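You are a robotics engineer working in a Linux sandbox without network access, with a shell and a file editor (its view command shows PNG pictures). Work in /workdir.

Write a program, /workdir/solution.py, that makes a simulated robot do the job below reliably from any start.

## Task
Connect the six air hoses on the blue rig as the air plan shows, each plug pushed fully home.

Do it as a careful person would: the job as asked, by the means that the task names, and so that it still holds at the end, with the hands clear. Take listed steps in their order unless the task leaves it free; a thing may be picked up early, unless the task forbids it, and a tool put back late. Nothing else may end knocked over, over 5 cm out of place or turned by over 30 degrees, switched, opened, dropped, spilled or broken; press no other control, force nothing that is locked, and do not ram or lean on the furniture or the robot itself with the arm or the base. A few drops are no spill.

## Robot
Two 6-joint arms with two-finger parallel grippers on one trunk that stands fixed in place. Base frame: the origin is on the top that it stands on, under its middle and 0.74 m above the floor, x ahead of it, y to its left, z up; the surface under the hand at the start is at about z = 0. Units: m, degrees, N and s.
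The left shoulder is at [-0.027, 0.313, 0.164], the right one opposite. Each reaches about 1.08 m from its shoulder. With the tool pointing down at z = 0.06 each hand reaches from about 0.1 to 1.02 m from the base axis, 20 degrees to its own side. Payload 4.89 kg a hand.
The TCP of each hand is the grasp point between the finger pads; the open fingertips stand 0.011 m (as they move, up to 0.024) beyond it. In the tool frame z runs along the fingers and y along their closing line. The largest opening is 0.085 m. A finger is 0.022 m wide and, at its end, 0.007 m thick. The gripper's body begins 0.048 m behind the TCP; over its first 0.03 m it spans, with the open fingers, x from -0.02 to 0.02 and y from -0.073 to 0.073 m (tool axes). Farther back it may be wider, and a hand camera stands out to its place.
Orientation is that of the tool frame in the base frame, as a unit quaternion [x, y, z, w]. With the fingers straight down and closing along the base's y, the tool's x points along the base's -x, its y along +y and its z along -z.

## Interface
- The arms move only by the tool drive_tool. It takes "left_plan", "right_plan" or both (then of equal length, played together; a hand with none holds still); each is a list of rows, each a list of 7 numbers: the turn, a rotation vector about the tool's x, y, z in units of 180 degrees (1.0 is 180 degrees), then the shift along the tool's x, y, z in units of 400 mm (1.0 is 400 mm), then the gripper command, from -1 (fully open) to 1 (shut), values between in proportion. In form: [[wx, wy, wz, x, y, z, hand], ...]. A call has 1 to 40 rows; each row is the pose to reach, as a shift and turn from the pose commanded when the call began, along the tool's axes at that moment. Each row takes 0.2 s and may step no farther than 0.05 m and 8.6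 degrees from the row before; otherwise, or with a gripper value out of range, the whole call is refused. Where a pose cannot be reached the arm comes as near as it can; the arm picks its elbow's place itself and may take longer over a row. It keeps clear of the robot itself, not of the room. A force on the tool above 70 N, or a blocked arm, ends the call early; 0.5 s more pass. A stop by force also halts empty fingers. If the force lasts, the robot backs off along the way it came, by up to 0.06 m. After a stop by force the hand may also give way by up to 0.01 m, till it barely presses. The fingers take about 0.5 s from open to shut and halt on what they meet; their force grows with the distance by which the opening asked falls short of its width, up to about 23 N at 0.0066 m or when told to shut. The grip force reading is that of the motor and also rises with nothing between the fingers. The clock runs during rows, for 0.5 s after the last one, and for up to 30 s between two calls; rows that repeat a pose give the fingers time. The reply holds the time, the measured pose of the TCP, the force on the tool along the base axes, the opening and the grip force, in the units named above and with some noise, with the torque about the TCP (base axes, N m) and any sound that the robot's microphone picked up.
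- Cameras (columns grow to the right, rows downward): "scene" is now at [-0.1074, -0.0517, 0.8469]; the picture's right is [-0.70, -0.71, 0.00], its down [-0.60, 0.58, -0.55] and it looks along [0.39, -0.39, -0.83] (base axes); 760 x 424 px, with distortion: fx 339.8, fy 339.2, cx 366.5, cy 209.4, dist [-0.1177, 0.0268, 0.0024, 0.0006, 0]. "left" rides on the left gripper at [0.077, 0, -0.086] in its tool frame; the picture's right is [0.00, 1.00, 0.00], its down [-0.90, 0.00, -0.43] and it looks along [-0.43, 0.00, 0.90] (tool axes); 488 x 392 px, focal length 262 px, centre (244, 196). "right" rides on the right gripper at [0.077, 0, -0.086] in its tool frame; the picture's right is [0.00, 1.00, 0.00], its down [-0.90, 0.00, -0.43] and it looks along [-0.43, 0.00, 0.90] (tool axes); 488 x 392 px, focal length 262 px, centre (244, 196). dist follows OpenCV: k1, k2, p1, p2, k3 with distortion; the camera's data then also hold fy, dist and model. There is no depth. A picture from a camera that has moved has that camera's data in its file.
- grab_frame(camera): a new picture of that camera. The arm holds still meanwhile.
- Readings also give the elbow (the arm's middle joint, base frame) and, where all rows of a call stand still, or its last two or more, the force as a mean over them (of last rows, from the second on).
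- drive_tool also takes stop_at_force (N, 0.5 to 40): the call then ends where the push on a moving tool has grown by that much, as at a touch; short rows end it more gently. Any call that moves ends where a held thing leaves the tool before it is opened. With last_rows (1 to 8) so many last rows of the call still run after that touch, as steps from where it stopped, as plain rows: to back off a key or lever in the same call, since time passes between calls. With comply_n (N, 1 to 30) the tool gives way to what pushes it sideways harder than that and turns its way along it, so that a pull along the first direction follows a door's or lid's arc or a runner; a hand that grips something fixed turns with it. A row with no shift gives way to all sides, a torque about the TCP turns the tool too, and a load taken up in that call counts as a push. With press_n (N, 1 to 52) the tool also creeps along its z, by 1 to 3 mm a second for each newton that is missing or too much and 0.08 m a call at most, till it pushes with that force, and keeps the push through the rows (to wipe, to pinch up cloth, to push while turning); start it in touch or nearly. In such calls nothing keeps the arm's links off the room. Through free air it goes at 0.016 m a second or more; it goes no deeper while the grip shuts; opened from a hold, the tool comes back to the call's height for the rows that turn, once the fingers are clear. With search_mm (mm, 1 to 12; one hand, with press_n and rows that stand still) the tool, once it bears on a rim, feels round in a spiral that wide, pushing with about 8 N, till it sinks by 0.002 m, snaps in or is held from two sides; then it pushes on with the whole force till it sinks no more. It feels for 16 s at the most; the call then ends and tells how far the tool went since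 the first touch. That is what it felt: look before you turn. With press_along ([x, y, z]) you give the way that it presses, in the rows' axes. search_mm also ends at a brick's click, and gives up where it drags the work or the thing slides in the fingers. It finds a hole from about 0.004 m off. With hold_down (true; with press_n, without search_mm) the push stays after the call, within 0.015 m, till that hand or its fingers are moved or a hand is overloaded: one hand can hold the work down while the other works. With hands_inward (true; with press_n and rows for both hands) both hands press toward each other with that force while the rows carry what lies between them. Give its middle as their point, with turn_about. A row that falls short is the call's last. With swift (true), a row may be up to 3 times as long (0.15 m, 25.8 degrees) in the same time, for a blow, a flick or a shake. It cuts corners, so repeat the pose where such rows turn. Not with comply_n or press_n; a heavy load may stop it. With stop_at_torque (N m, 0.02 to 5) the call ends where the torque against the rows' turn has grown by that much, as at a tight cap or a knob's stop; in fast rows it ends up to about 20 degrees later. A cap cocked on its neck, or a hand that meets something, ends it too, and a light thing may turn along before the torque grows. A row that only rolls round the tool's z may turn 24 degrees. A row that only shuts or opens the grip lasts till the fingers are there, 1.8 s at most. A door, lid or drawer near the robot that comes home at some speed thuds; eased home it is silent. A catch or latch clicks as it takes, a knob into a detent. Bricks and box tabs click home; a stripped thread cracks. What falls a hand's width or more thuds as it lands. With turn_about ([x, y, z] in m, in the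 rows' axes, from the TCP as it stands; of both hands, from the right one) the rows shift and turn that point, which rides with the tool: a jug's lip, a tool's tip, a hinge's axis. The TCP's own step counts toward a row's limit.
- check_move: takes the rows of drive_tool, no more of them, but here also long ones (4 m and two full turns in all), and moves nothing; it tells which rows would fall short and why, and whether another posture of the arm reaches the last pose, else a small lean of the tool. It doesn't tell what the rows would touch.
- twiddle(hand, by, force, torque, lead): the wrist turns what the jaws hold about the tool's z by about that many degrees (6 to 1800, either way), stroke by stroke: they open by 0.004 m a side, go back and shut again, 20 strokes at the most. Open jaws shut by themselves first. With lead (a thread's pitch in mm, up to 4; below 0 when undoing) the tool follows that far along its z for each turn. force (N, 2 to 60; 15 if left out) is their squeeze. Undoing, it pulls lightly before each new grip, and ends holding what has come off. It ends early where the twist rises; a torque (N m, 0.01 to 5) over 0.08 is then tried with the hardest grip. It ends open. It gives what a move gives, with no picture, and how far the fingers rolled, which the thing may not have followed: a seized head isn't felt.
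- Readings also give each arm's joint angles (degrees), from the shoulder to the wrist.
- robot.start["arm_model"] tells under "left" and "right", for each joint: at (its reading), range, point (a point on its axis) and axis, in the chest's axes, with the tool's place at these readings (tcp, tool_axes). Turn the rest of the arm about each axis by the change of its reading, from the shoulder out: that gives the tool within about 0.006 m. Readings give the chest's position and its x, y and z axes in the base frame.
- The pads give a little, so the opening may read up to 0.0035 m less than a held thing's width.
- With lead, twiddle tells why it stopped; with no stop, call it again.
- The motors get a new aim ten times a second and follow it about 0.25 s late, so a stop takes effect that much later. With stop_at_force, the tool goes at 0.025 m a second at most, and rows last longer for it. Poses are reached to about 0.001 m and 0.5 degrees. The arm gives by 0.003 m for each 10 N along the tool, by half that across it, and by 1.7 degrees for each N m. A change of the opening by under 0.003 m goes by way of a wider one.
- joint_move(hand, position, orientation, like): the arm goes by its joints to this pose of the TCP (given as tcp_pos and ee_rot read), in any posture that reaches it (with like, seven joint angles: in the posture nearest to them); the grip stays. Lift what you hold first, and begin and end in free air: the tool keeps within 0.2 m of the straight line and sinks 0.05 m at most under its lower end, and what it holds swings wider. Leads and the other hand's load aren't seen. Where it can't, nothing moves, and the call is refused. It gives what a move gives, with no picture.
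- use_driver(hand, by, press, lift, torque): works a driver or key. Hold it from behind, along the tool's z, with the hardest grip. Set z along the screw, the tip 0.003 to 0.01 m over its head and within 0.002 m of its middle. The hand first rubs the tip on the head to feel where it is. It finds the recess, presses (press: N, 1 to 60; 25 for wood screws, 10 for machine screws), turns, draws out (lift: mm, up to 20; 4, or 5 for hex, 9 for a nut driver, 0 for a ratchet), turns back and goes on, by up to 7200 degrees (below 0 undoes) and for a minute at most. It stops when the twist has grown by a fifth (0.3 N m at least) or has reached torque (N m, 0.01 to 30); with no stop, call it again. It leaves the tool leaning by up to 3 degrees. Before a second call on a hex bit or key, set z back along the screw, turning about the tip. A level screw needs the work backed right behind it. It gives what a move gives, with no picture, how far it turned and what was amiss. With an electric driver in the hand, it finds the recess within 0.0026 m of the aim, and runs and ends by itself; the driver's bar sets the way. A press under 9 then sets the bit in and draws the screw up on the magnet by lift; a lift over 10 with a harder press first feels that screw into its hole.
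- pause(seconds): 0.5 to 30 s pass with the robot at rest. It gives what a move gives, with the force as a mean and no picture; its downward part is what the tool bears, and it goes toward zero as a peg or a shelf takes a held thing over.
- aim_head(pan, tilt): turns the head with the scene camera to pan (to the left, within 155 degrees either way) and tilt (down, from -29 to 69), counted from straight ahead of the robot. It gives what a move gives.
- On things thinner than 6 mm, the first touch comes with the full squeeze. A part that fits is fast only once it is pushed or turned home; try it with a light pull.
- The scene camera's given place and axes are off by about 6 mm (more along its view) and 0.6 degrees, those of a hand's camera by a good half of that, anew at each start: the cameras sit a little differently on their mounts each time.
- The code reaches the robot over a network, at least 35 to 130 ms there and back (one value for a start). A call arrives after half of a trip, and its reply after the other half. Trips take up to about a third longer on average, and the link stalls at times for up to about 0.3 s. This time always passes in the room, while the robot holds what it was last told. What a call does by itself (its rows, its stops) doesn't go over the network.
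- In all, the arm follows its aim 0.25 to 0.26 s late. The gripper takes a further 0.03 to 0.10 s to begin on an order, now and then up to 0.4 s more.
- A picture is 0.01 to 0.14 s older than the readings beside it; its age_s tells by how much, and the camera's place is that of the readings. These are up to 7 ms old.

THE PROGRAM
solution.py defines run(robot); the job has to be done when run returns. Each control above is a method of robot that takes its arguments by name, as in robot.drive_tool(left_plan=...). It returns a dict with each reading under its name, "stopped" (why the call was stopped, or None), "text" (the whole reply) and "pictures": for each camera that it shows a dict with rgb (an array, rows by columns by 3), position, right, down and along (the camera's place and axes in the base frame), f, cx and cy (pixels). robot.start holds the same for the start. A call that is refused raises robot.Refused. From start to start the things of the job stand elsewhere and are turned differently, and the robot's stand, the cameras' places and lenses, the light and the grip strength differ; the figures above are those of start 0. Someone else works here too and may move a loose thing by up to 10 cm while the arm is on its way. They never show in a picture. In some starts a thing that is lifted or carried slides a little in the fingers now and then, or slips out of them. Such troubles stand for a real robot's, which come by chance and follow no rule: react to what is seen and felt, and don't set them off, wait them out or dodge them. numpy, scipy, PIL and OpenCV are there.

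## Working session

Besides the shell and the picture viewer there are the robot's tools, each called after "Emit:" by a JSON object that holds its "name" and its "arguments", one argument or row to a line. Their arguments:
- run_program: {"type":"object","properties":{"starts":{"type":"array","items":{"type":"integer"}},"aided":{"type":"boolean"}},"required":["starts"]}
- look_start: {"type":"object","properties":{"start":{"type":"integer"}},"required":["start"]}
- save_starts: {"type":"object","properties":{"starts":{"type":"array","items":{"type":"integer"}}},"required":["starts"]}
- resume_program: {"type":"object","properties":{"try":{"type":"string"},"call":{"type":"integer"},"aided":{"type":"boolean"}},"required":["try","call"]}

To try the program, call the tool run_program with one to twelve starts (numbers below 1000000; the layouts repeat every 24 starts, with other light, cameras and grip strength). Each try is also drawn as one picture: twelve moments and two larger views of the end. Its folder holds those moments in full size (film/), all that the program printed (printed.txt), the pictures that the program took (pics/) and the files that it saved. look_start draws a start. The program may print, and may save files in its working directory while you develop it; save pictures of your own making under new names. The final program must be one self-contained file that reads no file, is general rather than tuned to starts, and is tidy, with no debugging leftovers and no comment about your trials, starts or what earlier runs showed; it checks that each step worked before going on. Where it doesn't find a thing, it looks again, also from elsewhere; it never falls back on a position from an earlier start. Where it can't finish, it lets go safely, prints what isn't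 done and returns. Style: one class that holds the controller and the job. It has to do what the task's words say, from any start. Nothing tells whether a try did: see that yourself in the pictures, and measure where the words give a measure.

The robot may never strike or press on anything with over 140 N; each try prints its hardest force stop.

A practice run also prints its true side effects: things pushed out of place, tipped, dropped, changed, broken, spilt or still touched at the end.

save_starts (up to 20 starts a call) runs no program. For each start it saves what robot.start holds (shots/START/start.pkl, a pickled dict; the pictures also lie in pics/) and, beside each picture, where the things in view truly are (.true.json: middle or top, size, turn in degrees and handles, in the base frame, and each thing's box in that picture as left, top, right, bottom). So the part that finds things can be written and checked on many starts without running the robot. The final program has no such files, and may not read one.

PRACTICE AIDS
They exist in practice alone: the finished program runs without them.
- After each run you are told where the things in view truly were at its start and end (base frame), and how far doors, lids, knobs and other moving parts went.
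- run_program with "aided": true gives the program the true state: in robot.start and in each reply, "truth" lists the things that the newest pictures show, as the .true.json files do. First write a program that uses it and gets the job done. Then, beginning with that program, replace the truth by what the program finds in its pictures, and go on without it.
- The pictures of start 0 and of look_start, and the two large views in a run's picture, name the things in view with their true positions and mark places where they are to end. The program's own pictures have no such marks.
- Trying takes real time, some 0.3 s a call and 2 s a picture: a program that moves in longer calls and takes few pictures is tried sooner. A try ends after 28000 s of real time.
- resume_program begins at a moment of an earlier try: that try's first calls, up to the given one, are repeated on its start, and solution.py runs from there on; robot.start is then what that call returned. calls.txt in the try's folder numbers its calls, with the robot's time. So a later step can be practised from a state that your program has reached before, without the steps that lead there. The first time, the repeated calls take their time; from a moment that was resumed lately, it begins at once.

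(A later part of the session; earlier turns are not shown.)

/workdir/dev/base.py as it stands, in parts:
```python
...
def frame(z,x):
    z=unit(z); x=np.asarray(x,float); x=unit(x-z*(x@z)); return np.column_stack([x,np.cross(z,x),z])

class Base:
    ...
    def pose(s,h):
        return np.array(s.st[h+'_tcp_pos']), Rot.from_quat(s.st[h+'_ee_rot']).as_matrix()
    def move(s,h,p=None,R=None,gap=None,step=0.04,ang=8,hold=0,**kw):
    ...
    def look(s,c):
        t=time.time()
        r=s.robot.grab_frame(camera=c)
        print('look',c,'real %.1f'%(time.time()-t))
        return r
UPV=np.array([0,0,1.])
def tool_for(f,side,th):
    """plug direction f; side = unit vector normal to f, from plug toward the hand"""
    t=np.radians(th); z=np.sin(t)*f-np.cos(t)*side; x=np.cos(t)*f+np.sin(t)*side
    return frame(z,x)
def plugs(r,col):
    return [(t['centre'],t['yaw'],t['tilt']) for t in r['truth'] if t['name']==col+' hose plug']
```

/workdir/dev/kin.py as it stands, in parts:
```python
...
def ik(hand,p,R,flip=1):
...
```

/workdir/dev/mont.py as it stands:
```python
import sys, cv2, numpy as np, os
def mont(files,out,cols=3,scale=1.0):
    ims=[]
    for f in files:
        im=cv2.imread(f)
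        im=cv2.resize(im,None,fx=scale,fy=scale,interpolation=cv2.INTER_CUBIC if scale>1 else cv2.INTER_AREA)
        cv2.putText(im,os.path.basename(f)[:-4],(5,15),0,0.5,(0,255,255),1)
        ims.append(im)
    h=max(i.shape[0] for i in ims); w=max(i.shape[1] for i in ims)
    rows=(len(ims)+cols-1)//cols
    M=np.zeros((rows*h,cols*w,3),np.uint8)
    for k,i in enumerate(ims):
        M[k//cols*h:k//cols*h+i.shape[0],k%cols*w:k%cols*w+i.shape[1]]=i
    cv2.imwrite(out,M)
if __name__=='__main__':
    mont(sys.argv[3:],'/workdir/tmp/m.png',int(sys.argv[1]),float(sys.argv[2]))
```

View /workdir/tmp/m.png

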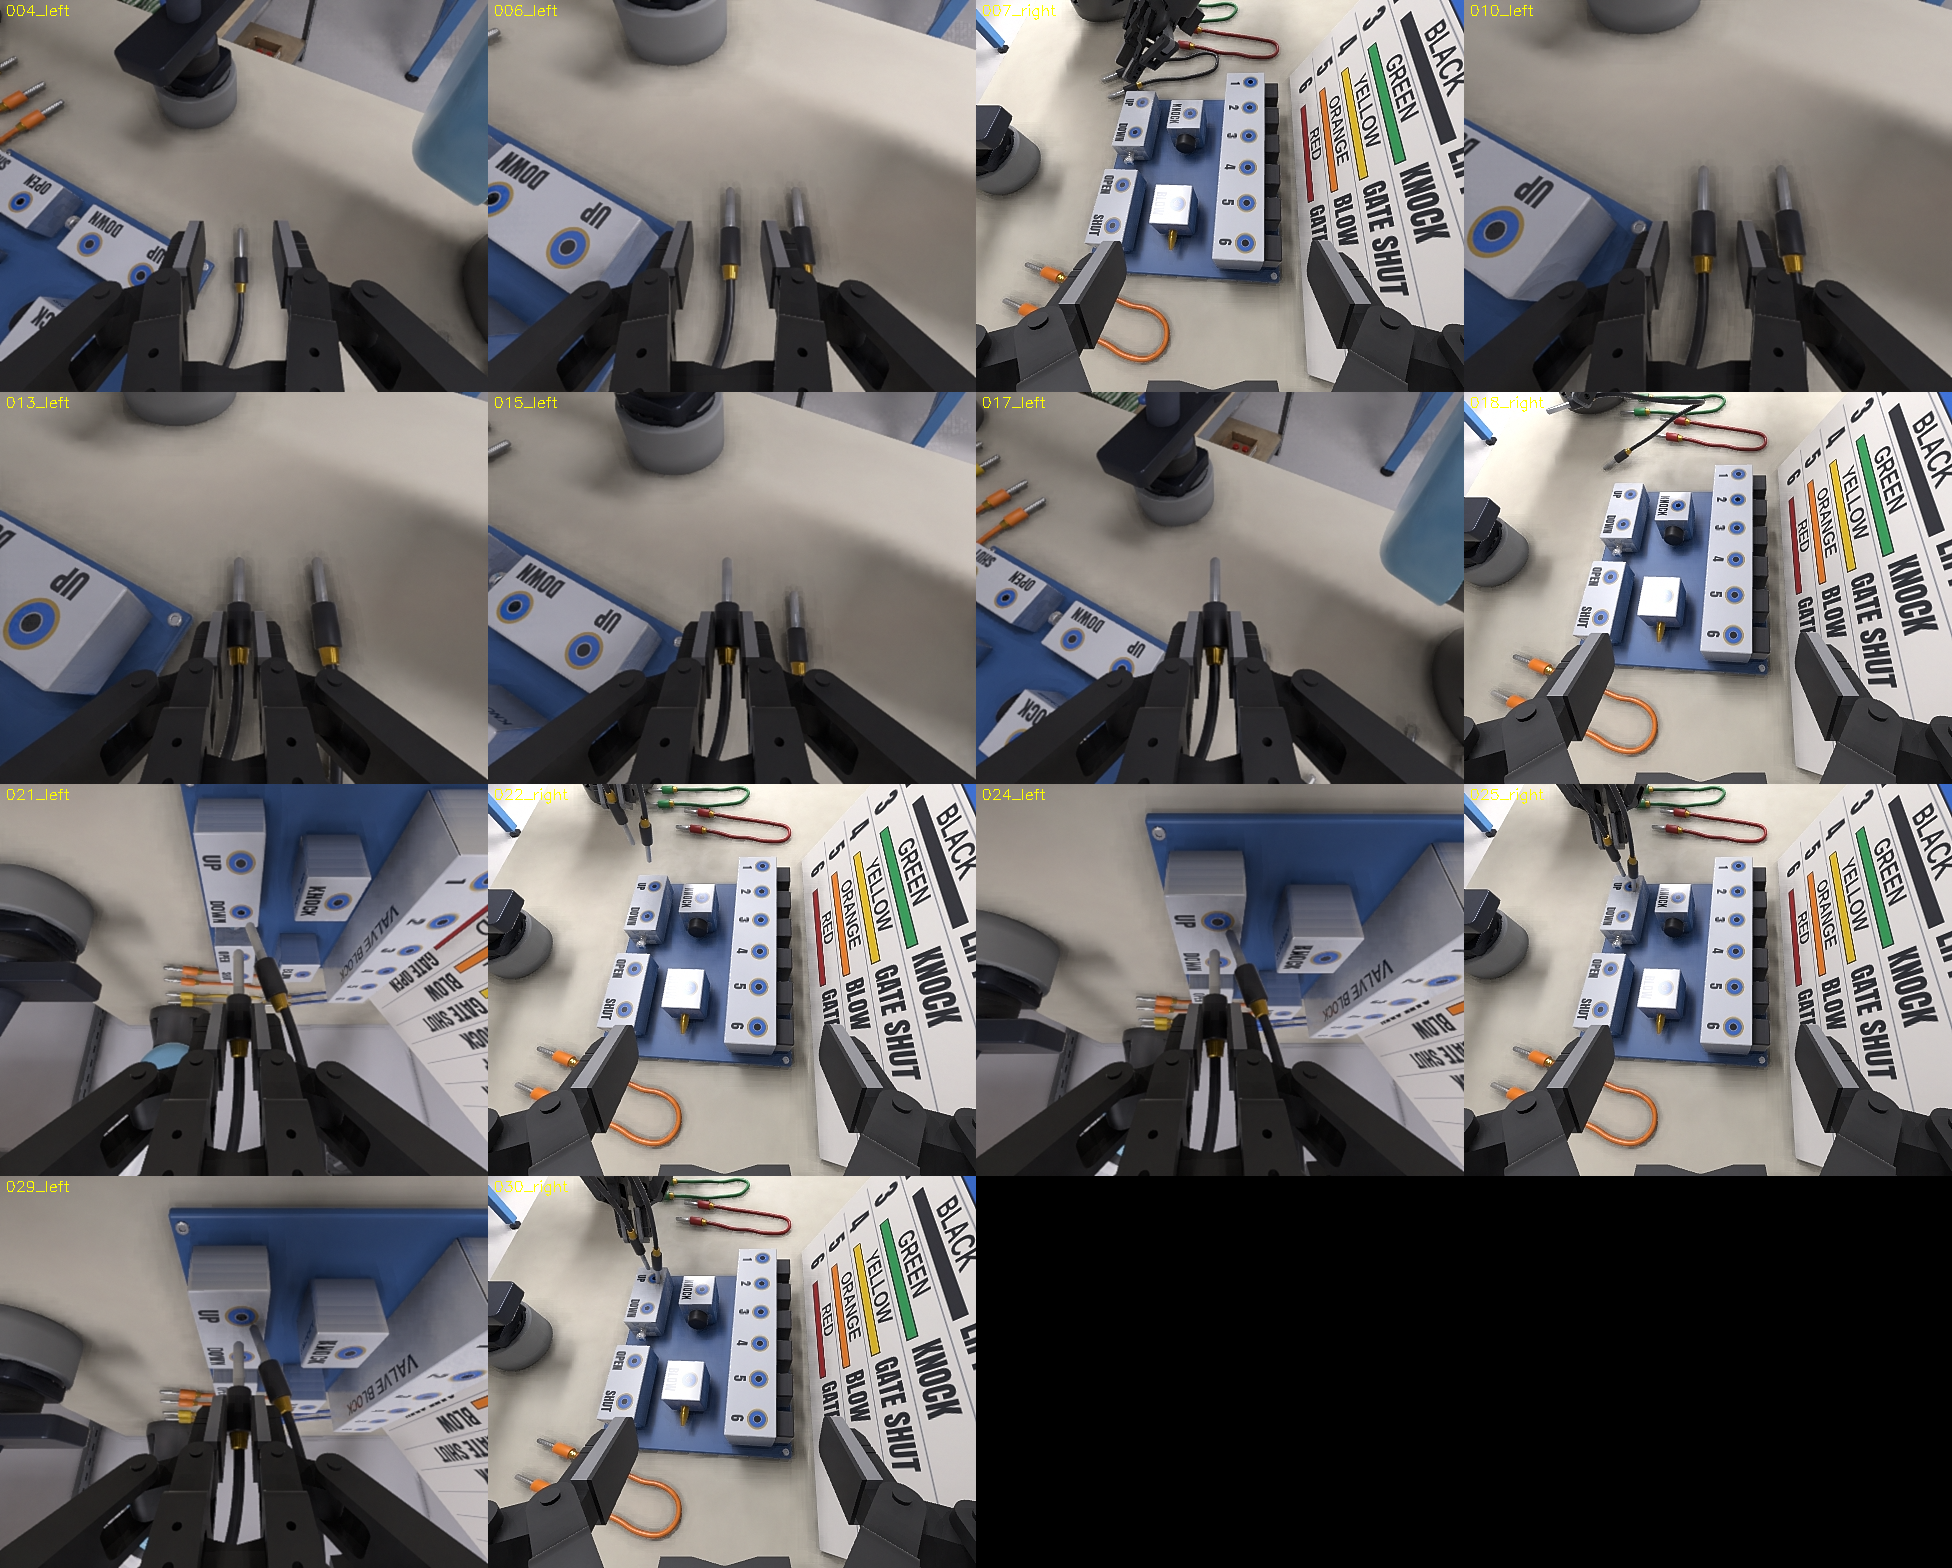

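```bash
cd /workdir; cat runs/005_start16/calls.txt | tr '\n' ';'; python3 - <<'EOF'
import sys; sys.path.insert(0,'/workdir/dev')
from kin import *; from base import *
np.set_printoptions(precision=1,suppress=True,linewidth=160)
for az in range(0,360,30):
    a=np.radians(az); R=tool_for(-UPV,np.array([np.cos(a),np.sin(a),0]),50)
    p=np.array([0.372,0.056,0.071])-R@np.array([0.0058,0,0.0352])
    print(az,np.degrees(ik('left',p,R)),np.degrees(ik('left',p,R,-1)))
EOF
```

```text
1 3.2 s drive_tool;2 5.8 s drive_tool;3 5.9 s grab_frame;4 7.2 s drive_tool;5 7.3 s grab_frame;6 7.4 s grab_frame;7 8.4 s drive_tool;8 9.7 s drive_tool;9 9.8 s grab_frame;10 11.2 s drive_tool;11 11.3 s grab_frame;12 12.3 s drive_tool;13 12.5 s grab_frame;14 13.7 s drive_tool;15 13.8 s grab_frame;16 13.9 s grab_frame;17 20.1 s drive_tool;18 20.3 s grab_frame;19 20.4 s grab_frame;20 21.4 s drive_tool;21 21.5 s grab_frame;22 21.7 s grab_frame;23 21.8 s grab_frame;24 34.4 s drive_tool;25 34.5 s grab_frame;26 34.7 s grab_frame;0 [  24.1   24.6   96.5   83.7   74.8 -161.1] [ 24.1  51.9  68.8 263.2 -74.8  18.9]
30 [  16.5   16.6  110.1   96.7   62.2 -141. ] [ 16.5  43.8  82.8 276.6 -62.2  39. ]
60 [  10.9    7.2  126.7  118.6   52.6 -114.3] [ 10.9  33.4  97.9 -64.1 -52.6  65.7]
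90 [  9.9   1.2 142.5 151.9  50.7 -77.2] [  9.9  20.2 111.6 -40.  -50.7 102.8]
120 [ 17.9   3.6 151.  186.5  64.5 -34.7] [ 17.9   7.9 120.7 -19.4 -64.5 145.3]
150 [ 35.1   8.5 148.7 197.1  93.3   3.9] [  35.1    7.3  119.4  -13.4  -93.3 -176.1]
180 [ 49.1  11.6 139.  179.4 119.1  41.5] [  49.1   18.8  107.4  -25.1 -119.1 -138.5]
210 [ 54.   14.3 125.1 144.3 129.7  82.2] [  54.    33.7   90.7  -50.6 -129.7  -97.8]
240 [ 52.6  19.9 108.9 111.  126.4 118.5] [  52.6   45.9   75.3  283.4 -126.4  -61.5]
270 [ 47.4  26.3  95.3  89.9 115.8 144.9] [  47.4   54.    63.3  265.5 -115.8  -35.1]
300 [ 40.3  29.9  87.9  79.6 102.5 164.7] [  40.3   57.9   57.   256.6 -102.5  -15.3]
330 [  32.3   29.4   88.4   77.9   88.5 -178.2] [ 32.3  57.   59.1 256.1 -88.5   1.8]
```

```bash
cd /workdir; cat dev/base.py > solution.py; cat >> solution.py <<'EOF'
def azt(az,th): 
    a=np.radians(az); return tool_for(-UPV,np.array([np.cos(a),np.sin(a),0]),th)
def run(robot):
    b=Base(robot); h='left'; th=50; b.grip[h]=1
    sh=np.array([0.0058,0,0.0352]); port=np.array([0.372,0.056,0.071])
    b.move('right',[0.22,-0.2,0.25],frame([0.3,0.65,-0.65],[0,1,1]))
    for az in (90,150,210):
        R=azt(az,th); b.move(h,port+[0,0,0.10]-R@sh,R)
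    b.move('right',[0.30,-0.27,0.22],frame([0.1,0.9,-0.45],[0,1,1]))
    R2=azt(240,th); p2=port-R2@sh
    b.move(h,p2+[0,0,0.08],R2); r=b.look(h); print(plugs(r,'black')); b.look('right')
    b.move(h,p2+[0,0,0.036],R2,hold=1); r=b.look(h); print(plugs(r,'black')); b.look('right')
    for d in np.arange(0.033,-0.006,-0.003):
        r=b.move(h,p2+[0,0,d],R2,hold=2); print('   ',round(d,3),r.get('left_mean force'),[k for k in r if 'sound' in k or 'hear' in k], r['left_wrist_torque'])
        if r['left_contact_force'][2]>30: break
    print(r['text'])
    r=b.look(h); print(plugs(r,'black')); b.look('right')
    b.move(h,gap=0.03,hold=2); r=b.look(h); print(plugs(r,'black'))
    p,R=b.pose(h); b.move(h,p-0.08*R[:,2]); r=b.look(h); print(plugs(r,'black')); b.look('right')
    b.st=robot.pause(seconds=3); r=b.look(h); print(plugs(r,'black')); b.look('right'); b.look('scene')
EOF
```

```text
(no output)
```

Emit:
{"name": "resume_program", "arguments": {
  "try": "runs/005_start16",
  "call": 17,
  "aided": true
}}

```text
start 16: the program ran to its end; ended at 54 s after 32 calls; force stops 0; side effects: none; picture: runs/006_start16/film.png
truly, at the start (base frame, m): blue air hose middle [0.396, -0.291, 0.004]; blue hose plug middle [0.286, -0.286, 0.007], turned -81.0 degrees; blue hose plug middle [0.293, -0.331, 0.007], turned -81.0 degrees; black air hose middle [0.246, 0.207, 0.004]; black hose plug middle [0.136, 0.189, 0.007], turned -61.0 degrees; black hose plug middle [0.159, 0.149, 0.007], turned -61.0 degrees; green air hose middle [0.27, 0.361, 0.004]; yellow air hose middle [0.194, -0.311, 0.004]; orange air hose middle [0.218, -0.205, 0.004]; orange hose plug middle [0.121, -0.155, 0.007], turned -105.0 degrees; orange hose plug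 middle [0.109, -0.2, 0.007], turned -105.0 degrees; red air hose middle [0.348, 0.263, 0.004]; red hose plug middle [0.248, 0.308, 0.007], turned -102.0 degrees; red hose plug middle [0.239, 0.263, 0.007], turned -102.0 degrees; air plan middle [0.536, -0.028, 0.133], turned -90.0 degrees
truly, at the end (base frame, m): blue air hose middle [0.396, -0.291, 0.004]; blue hose plug middle [0.286, -0.286, 0.007], turned -81.0 degrees; blue hose plug middle [0.293, -0.331, 0.007], turned -81.0 degrees; black air hose middle [0.401, 0.186, 0.036]; black hose plug middle [0.371, 0.09, 0.083], turned -3.0 degrees; black hose plug middle [0.414, 0.086, 0.069], turned -3.0 degrees; green air hose middle [0.27, 0.361, 0.004]; green hose plug middle [0.162, 0.382, 0.007], turned -89.0 degrees; green hose plug middle [0.163, 0.336, 0.007], turned -89.0 degrees; yellow air hose middle [0.194, -0.311, 0.004]; orange air hose middle [0.218, -0.205, 0.004]; orange hose plug middle [0.121, -0.155, 0.007], turned -105.0 degrees; orange hose plug middle [0.109, -0.2, 0.007], turned -105.0 degrees; red air hose middle [0.348, 0.263, 0.004]; red hose plug middle [0.248, 0.308, 0.007], turned -102.0 degrees; red hose plug middle [0.239, 0.263, 0.007], turned -102.0 degrees
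.0 err [ 0.4 -1.   3.8] 0.42 F [-2.0, 4.6, 27.9] gap 0.0141 42.1 None real 1.0 []
    0.021 [-2.26, 4.95, 27.48] [] [0.59, -0.02, 0.08]
move left 3 t 41.2 err [-0.  -0.4 -0.3] 0.27 F [-1.3, 4.2, 28.1] gap 0.0141 41.4 None real 0.9 []
    0.018 [-0.84, 4.14, 27.46] [] [0.51, -0.1, 0.05]
move left 3 t 42.5 err [ 0.3 -0.2  0.1] 0.29 F [-1.0, 4.7, 27.5] gap 0.0141 41.8 None real 0.8 []
    0.015 [-1.25, 4.6, 27.8] [] [0.49, -0.13, 0.04]
move left 3 t 43.7 err [0.4 0.3 0.1] 0.53 F [-1.9, 5.8, 28.0] gap 0.0141 41.4 None real 0.9 []
    0.012 [-0.75, 5.36, 27.78] [] [0.53, -0.11, 0.04]
move left 3 t 44.9 err [ 0.3 -0.3 -0.2] 0.28 F [-0.2, 4.0, 28.1] gap 0.0141 41.7 None real 1.3 []
    0.009 [0.95, 5.09, 27.97] [] [0.5, -0.24, 0.02]
move left 3 t 46.1 err [ 0.5 -0.2  1.8] 0.39 F [1.3, 6.4, 31.2] gap 0.0141 41.6 None real 0.8 []
    0.006 [1.45, 4.92, 31.47] [] [0.54, -0.24, 0.03]
time: 46.1
left_tcp_pos: [0.3634, 0.0401, 0.1095]
left_ee_rot: [-0.47, 0.812, 0.17, 0.299]
left_contact_force: [1.3, 6.4, 31.2]
left_mean force: [1.45, 4.92, 31.47]
left_wrist_torque: [0.54, -0.24, 0.03]
left_finger_gap: 0.0141
left_gripper_force: 41.6
left_joint angles: [52.7, 19.3, 0.0, 108.5, 109.9, 126.7, 118.8]
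left_elbow: [0.1401, 0.3045, 0.564]
right_tcp_pos: [0.3108, -0.2188, 0.2214]
right_ee_rot: [0.629, 0.613, 0.362, -0.311]
right_contact_force: [-0.2, -0.6, 0.6]
right_mean force: [-0.14, 0.01, -0.02]
right_wrist_torque: [-0.04, -0.01, 0.02]
right_finger_gap: 0.0854
right_gripper_force: 0.1
right_joint angles: [-35.4, -39.9, 0.0, 141.0, 63.1, 43.6, 39.3]
right_elbow: [-0.1588, -0.2566, 0.4895]
left joints allow a turn about the tool's z of: [290.0, -50.0]
chest position: [0.0001, 0.0, 0.1641]
chest axes: [[1.0, 0.0, 0.0004], [0.0, 1.0, 0.0], [-0.0004, 0.0, 1.0]]
head pan, tilt: [0.5, 61.1]
hardest press of base, trunk or arm so far: 146 N
stops so far: 2
look left real 0.7
[([0.369, 0.07, 0.093], -42.0, 33), ([0.372, 0.055, 0.1], -35.0, 9)]
look right real 0.5
move left 3 t 48.7 err [ 0.2 -0.1  0.5] 0.0 F [-0.3, 0.0, 0.2] gap 0.0303 0.0 None real 1.4 []
look left real 0.7
[([0.371, 0.09, 0.083], -3.0, 108), ([0.414, 0.086, 0.069], -3.0, 107)]
move left 2 t 49.9 err [ -1.    1.7 -10.2] 1.46 F [-0.3, 0.2, 0.5] gap 0.0303 0.1 None real 0.5 []
look left real 0.6
[([0.371, 0.09, 0.083], -3.0, 108), ([0.414, 0.086, 0.069], -3.0, 107)]
look right real 0.4
look left real 0.7
[([0.371, 0.09, 0.083], -3.0, 108), ([0.414, 0.086, 0.069], -3.0, 107)]
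look right real 0.5
look scene real 0.7
```

```bash
cd /workdir; head -32 runs/006_start16/printed.txt | cut -c1-330; python3 dev/mont.py 4 1 $(ls runs/006_start16/pics/*.png | grep -v -e 000_ -e scene)
```

```text
move right 4 t 22.4 err [111.   14.1 -23.7] 18.01 F [0.8, -0.8, -0.7] gap 0.0854 0.1 stopped in row 3 (right hand): the arm was blocked (upper arm on something outside); the commanded pose is now the measured one real 1.3 []
move left 5 t 24.0 err [ 0.  -0.3  0. ] 0.22 F [0.7, -0.5, -0.7] gap 0.0141 42.3 None real 1.1 []
move left 8 t 26.2 err [-0.3 -0.3  1.1] 0.29 F [-1.1, -0.2, -0.7] gap 0.0141 41.4 None real 1.5 []
move left 8 t 28.4 err [ 0.  -0.  -0.7] 0.57 F [0.2, -0.2, -0.8] gap 0.0141 42.0 None real 1.9 []
move right 3 t 30.8 err [10.9 51.4  1.3] 6.6 F [-0.1, 0.4, -1.3] gap 0.0854 0.1 stopped in row 3 (right hand): the arm was blocked (forearm on something outside); the commanded pose is now the measured one real 1.6 []
move left 4 t 32.2 err [-0.  -0.5  0.7] 0.42 F [0.6, -0.6, -0.4] gap 0.0141 41.8 None real 1.0 []
look left real 1.2
[([0.36, 0.068, 0.127], -33.0, 17), ([0.372, 0.055, 0.152], -33.0, 1)]
look right real 0.7
move left 3 t 33.7 err [ 0.5 -0.8  0.1] 0.47 F [0.9, -0.8, 0.2] gap 0.0141 41.8 None real 1.0 []
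look left real 0.8
[([0.361, 0.064, 0.093], -31.0, 31), ([0.372, 0.054, 0.107], -33.0, 2)]
look right real 0.5
move left 3 t 35.1 err [-0.2 -0.7  0.6] 0.12 F [0.7, -2.1, 1.6] gap 0.0141 42.1 None real 0.8 []
    0.033 [0.68, -2.3, 1.72] [] [-0.13, -0.08, 0.0]
move left 3 t 36.4 err [-1.1  1.1 -0.9] 0.18 F [-0.8, -0.7, 1.7] gap 0.0141 41.6 None real 0.9 []
    0.03 [-0.96, -0.51, 1.54] [] [-0.01, 0.08, 0.01]
move left 3 t 37.6 err [0.2 0.1 1.6] 0.59 F [-2.6, 2.6, 6.5] gap 0.0141 42.0 None real 0.8 []
    0.027 [-2.56, 2.66, 6.42] [] [0.21, 0.13, 0.06]
move left 3 t 38.8 err [ 0.3 -0.3  4.2] 0.93 F [-1.5, 4.3, 18.4] gap 0.0141 41.5 None real 1.0 []
    0.024 [-2.6, 3.37, 17.8] [] [0.45, 0.02, 0.04]
move left 3 t 40.0 err [ 0.4 -1.   3.8] 0.42 F [-2.0, 4.6, 27.9] gap 0.0141 42.1 None real 1.0 []
    0.021 [-2.26, 4.95, 27.48] [] [0.59, -0.02, 0.08]
move left 3 t 41.2 err [-0.  -0.4 -0.3] 0.27 F [-1.3, 4.2, 28.1] gap 0.0141 41.4 None real 0.9 []
    0.018 [-0.84, 4.14, 27.46] [] [0.51, -0.1, 0.05]
move left 3 t 42.5 err [ 0.3 -0.2  0.1] 0.29 F [-1.0, 4.7, 27.5] gap 0.0141 41.8 None real 0.8 []
    0.015 [-1.25, 4.6, 27.8] [] [0.49, -0.13, 0.04]
move left 3 t 43.7 err [0.4 0.3 0.1] 0.53 F [-1.9, 5.8, 28.0] gap 0.0141 41.4 None real 0.9 []
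    0.012 [-0.75, 5.36, 27.78] [] [0.53, -0.11, 0.04]
move left 3 t 44.9 err [ 0.3 -0.3 -0.2] 0.28 F [-0.2, 4.0, 28.1] gap 0.0141 41.7 None real 1.3 []
    0.009 [0.95, 5.09, 27.97] [] [0.5, -0.24, 0.02]
move left 3 t 46.1 err [ 0.5 -0.2  1.8] 0.39 F [1.3, 6.4, 31.2] gap 0.0141 41.6 None real 0.8 []
```

View /workdir/tmp/m.png

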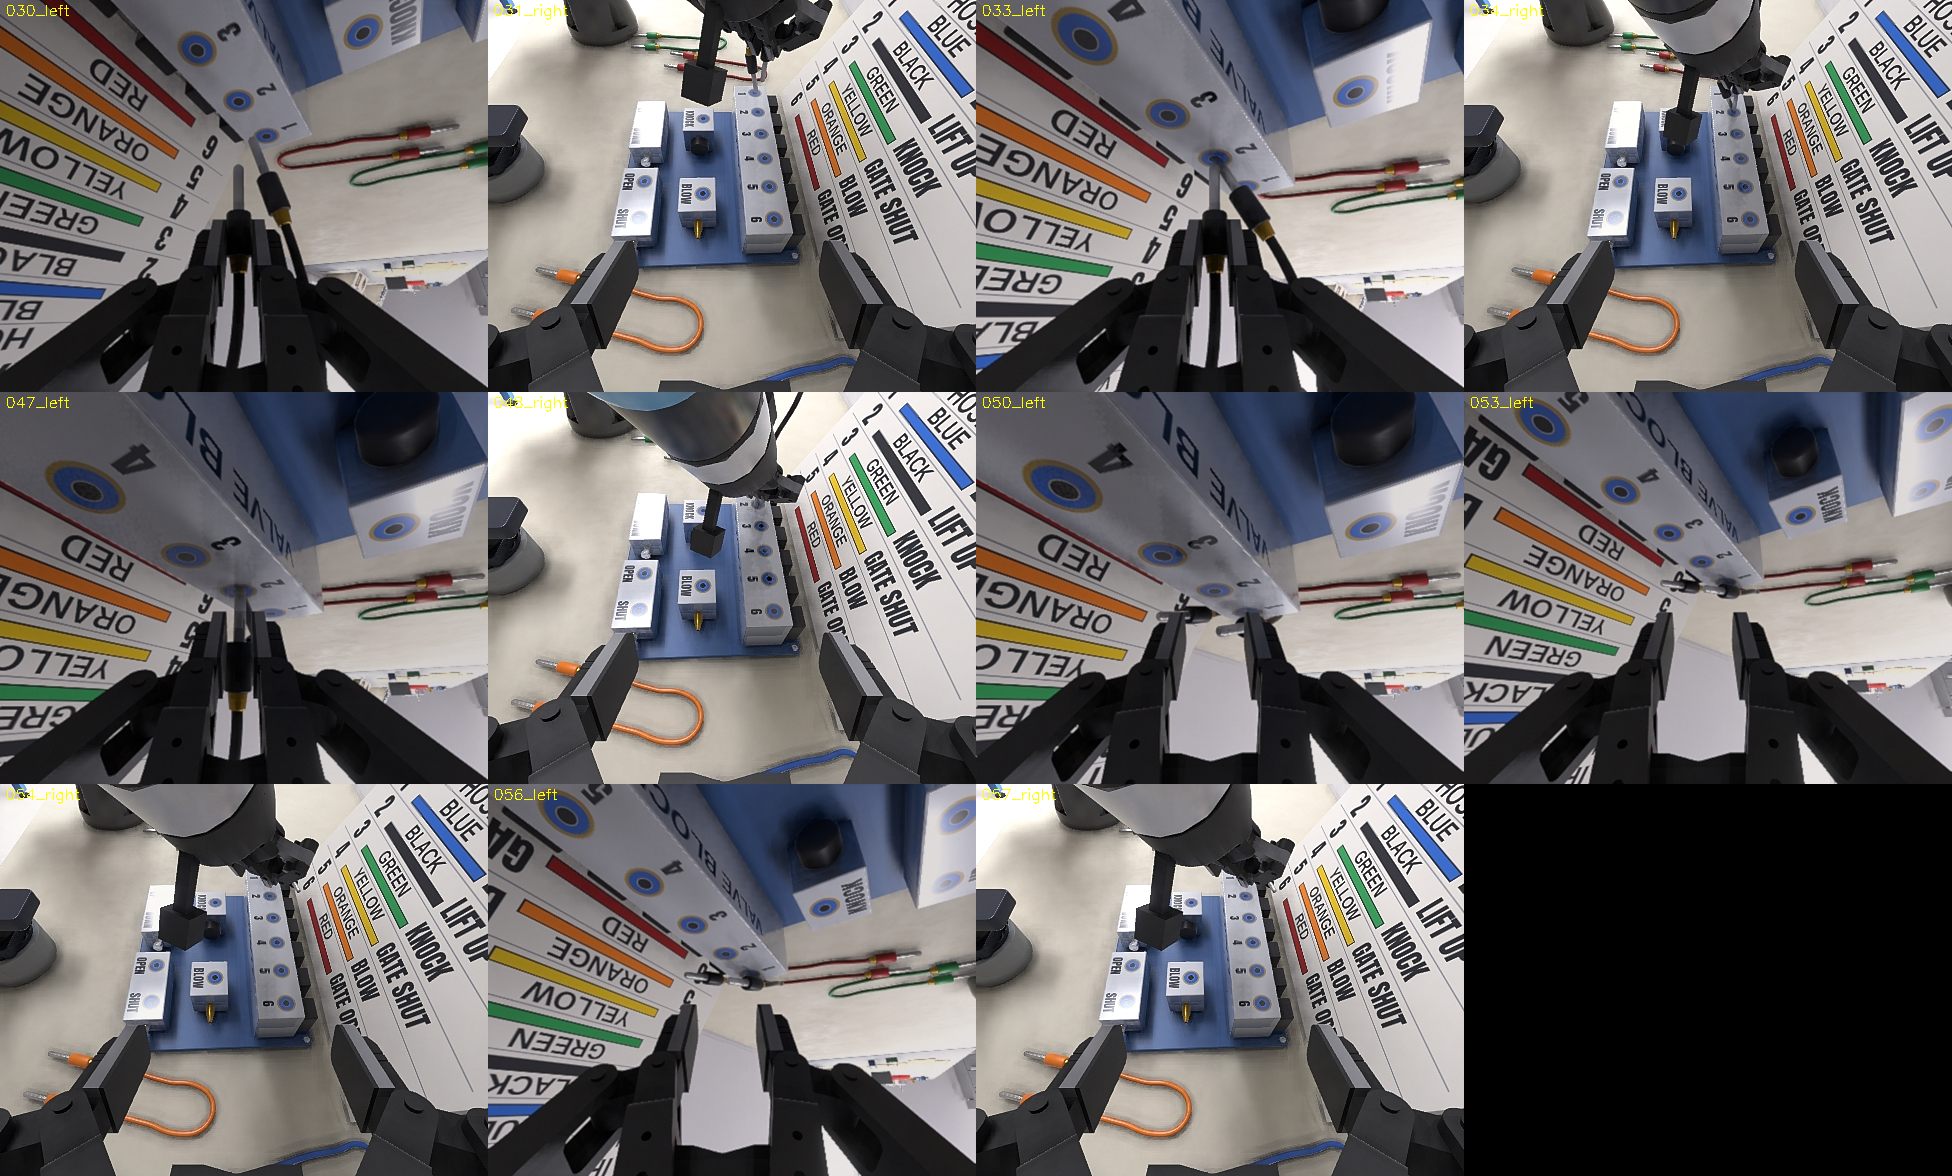

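View /workdir/runs/006_start16/film.png

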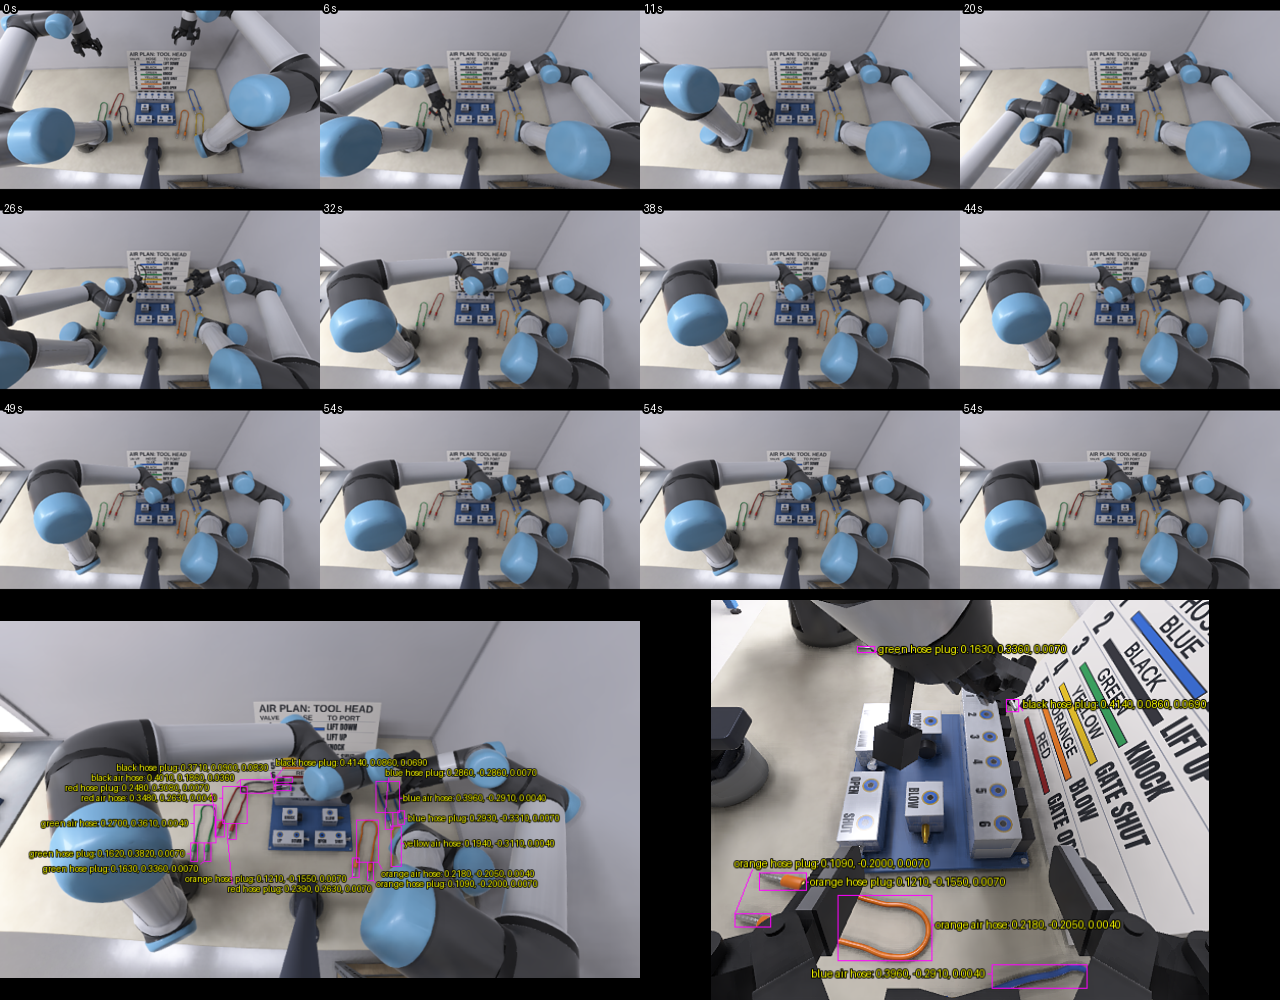

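```bash
cd /workdir; cat > solution.py <<'EOF'
def run(robot):
    for pan,tilt in [(-90,60),(-130,55),(-130,10),(-75,5),(-40,20),(0,10),(60,30),(110,50),(155,69),(-155,69)]:
        robot.aim_head(pan=pan,tilt=tilt)
        robot.grab_frame(camera='scene')
EOF
```

```text
(no output)
```

Emit:
{"name": "run_program", "arguments": {
  "starts": [12,7]
}}

```text
start 12: the program ran to its end; ended at 20 s after 20 calls; force stops 0; side effects: none; picture: runs/007_start12/film.png
truly, at the start (base frame, m): blue air hose middle [0.199, -0.281, 0.005]; blue hose plug middle [0.09, -0.259, 0.007], turned -88.0 degrees; blue hose plug middle [0.095, -0.318, 0.007], turned -83.0 degrees; black air hose middle [0.072, 0.14, 0.013]; black hose plug middle [0.006, 0.132, 0.007], turned -109.0 degrees; black hose plug middle [-0.008, 0.088, 0.007], turned -108.0 degrees; green air hose middle [0.29, 0.396, 0.004]; yellow air hose middle [0.088, -0.261, 0.004]; yellow hose plug middle [-0.021, -0.272, 0.007], turned -72.0 degrees; orange air hose middle [0.313, -0.253, 0.005]; orange hose plug middle [0.218, -0.192, 0.007], turned -110.0 degrees; orange hose plug middle [0.2, -0.261, 0.013], turned -98.0 degrees; red air hose middle [0.288, 0.265, 0.009]; red hose plug middle [0.18, 0.276, 0.007], turned -83.0 degrees; red hose plug middle [0.182, 0.236, 0.007], turned -86.0 degrees; air plan middle [0.448, 0.059, 0.133], turned -89.0 degrees
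truly, at the end (base frame, m): blue hose plug middle [0.09, -0.259, 0.007], turned -88.0 degrees; blue hose plug middle [0.095, -0.318, 0.007], turned -83.0 degrees; green air hose middle [0.29, 0.396, 0.004]; yellow air hose middle [0.088, -0.261, 0.004]; yellow hose plug middle [-0.021, -0.272, 0.007], turned -72.0 degrees; orange air hose middle [0.313, -0.253, 0.005]; red air hose middle [0.288, 0.265, 0.009]; air plan middle [0.448, 0.059, 0.133], turned -89.0 degrees

start 7: the program ran to its end; ended at 20 s after 20 calls; force stops 0; side effects: none; picture: runs/007_start7/film.png
truly, at the start (base frame, m): blue air hose middle [0.258, -0.82, 0.004]; blue hose plug middle [0.149, -0.809, 0.007], turned -84.0 degrees; blue hose plug middle [0.154, -0.854, 0.007], turned -84.0 degrees; black air hose middle [0.426, -0.347, 0.004]; black hose plug middle [0.316, -0.34, 0.007], turned -81.0 degrees; black hose plug middle [0.323, -0.385, 0.007], turned -82.0 degrees; green air hose middle [0.297, -0.199, 0.006]; green hose plug middle [0.211, -0.135, 0.007], turned -115.0 degrees; green hose plug middle [0.197, -0.159, 0.007], turned -123.0 degrees; yellow air hose middle [0.318, -0.957, 0.004]; yellow hose plug middle [0.22, -0.909, 0.007], turned -104.0 degrees; yellow hose plug middle [0.209, -0.954, 0.007], turned -104.0 degrees; orange air hose middle [0.245, -0.697, 0.007]; orange hose plug middle [0.154, -0.632, 0.007], turned -99.0 degrees; orange hose plug middle [0.147, -0.677, 0.007], turned -99.0 degrees; red air hose middle [0.251, -0.237, 0.008]
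truly, at the end (base frame, m): blue air hose middle [0.258, -0.82, 0.004]; blue hose plug middle [0.149, -0.809, 0.007], turned -84.0 degrees; blue hose plug middle [0.154, -0.854, 0.007], turned -84.0 degrees; black air hose middle [0.426, -0.347, 0.004]; black hose plug middle [0.316, -0.34, 0.007], turned -81.0 degrees; black hose plug middle [0.323, -0.385, 0.007], turned -82.0 degrees; green air hose middle [0.297, -0.199, 0.006]; yellow air hose middle [0.318, -0.957, 0.004]; yellow hose plug middle [0.22, -0.909, 0.007], turned -104.0 degrees; yellow hose plug middle [0.209, -0.954, 0.007], turned -104.0 degrees; orange air hose middle [0.245, -0.697, 0.007]; orange hose plug middle [0.154, -0.632, 0.007], turned -99.0 degrees; orange hose plug middle [0.147, -0.677, 0.007], turned -99.0 degrees; red hose plug middle [0.154, -0.279, 0.009], turned 105.0 degrees; red hose plug middle [0.171, -0.305, 0.007], turned 138.0 degrees; yellow cylinder middle [-0.27, -0.81, 0.407], turned 84.0 degrees
```

```bash
cd /workdir; python3 dev/mont.py 2 1 $(ls runs/007_start12/pics/*.png | grep -v -e 000_ ); cp tmp/m.png tmp/m0.png;  python3 dev/mont.py 2 1 $(ls runs/007_start7/pics/*.png | grep -v -e 000_ | head -6 )
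```

```text
(no output)
```

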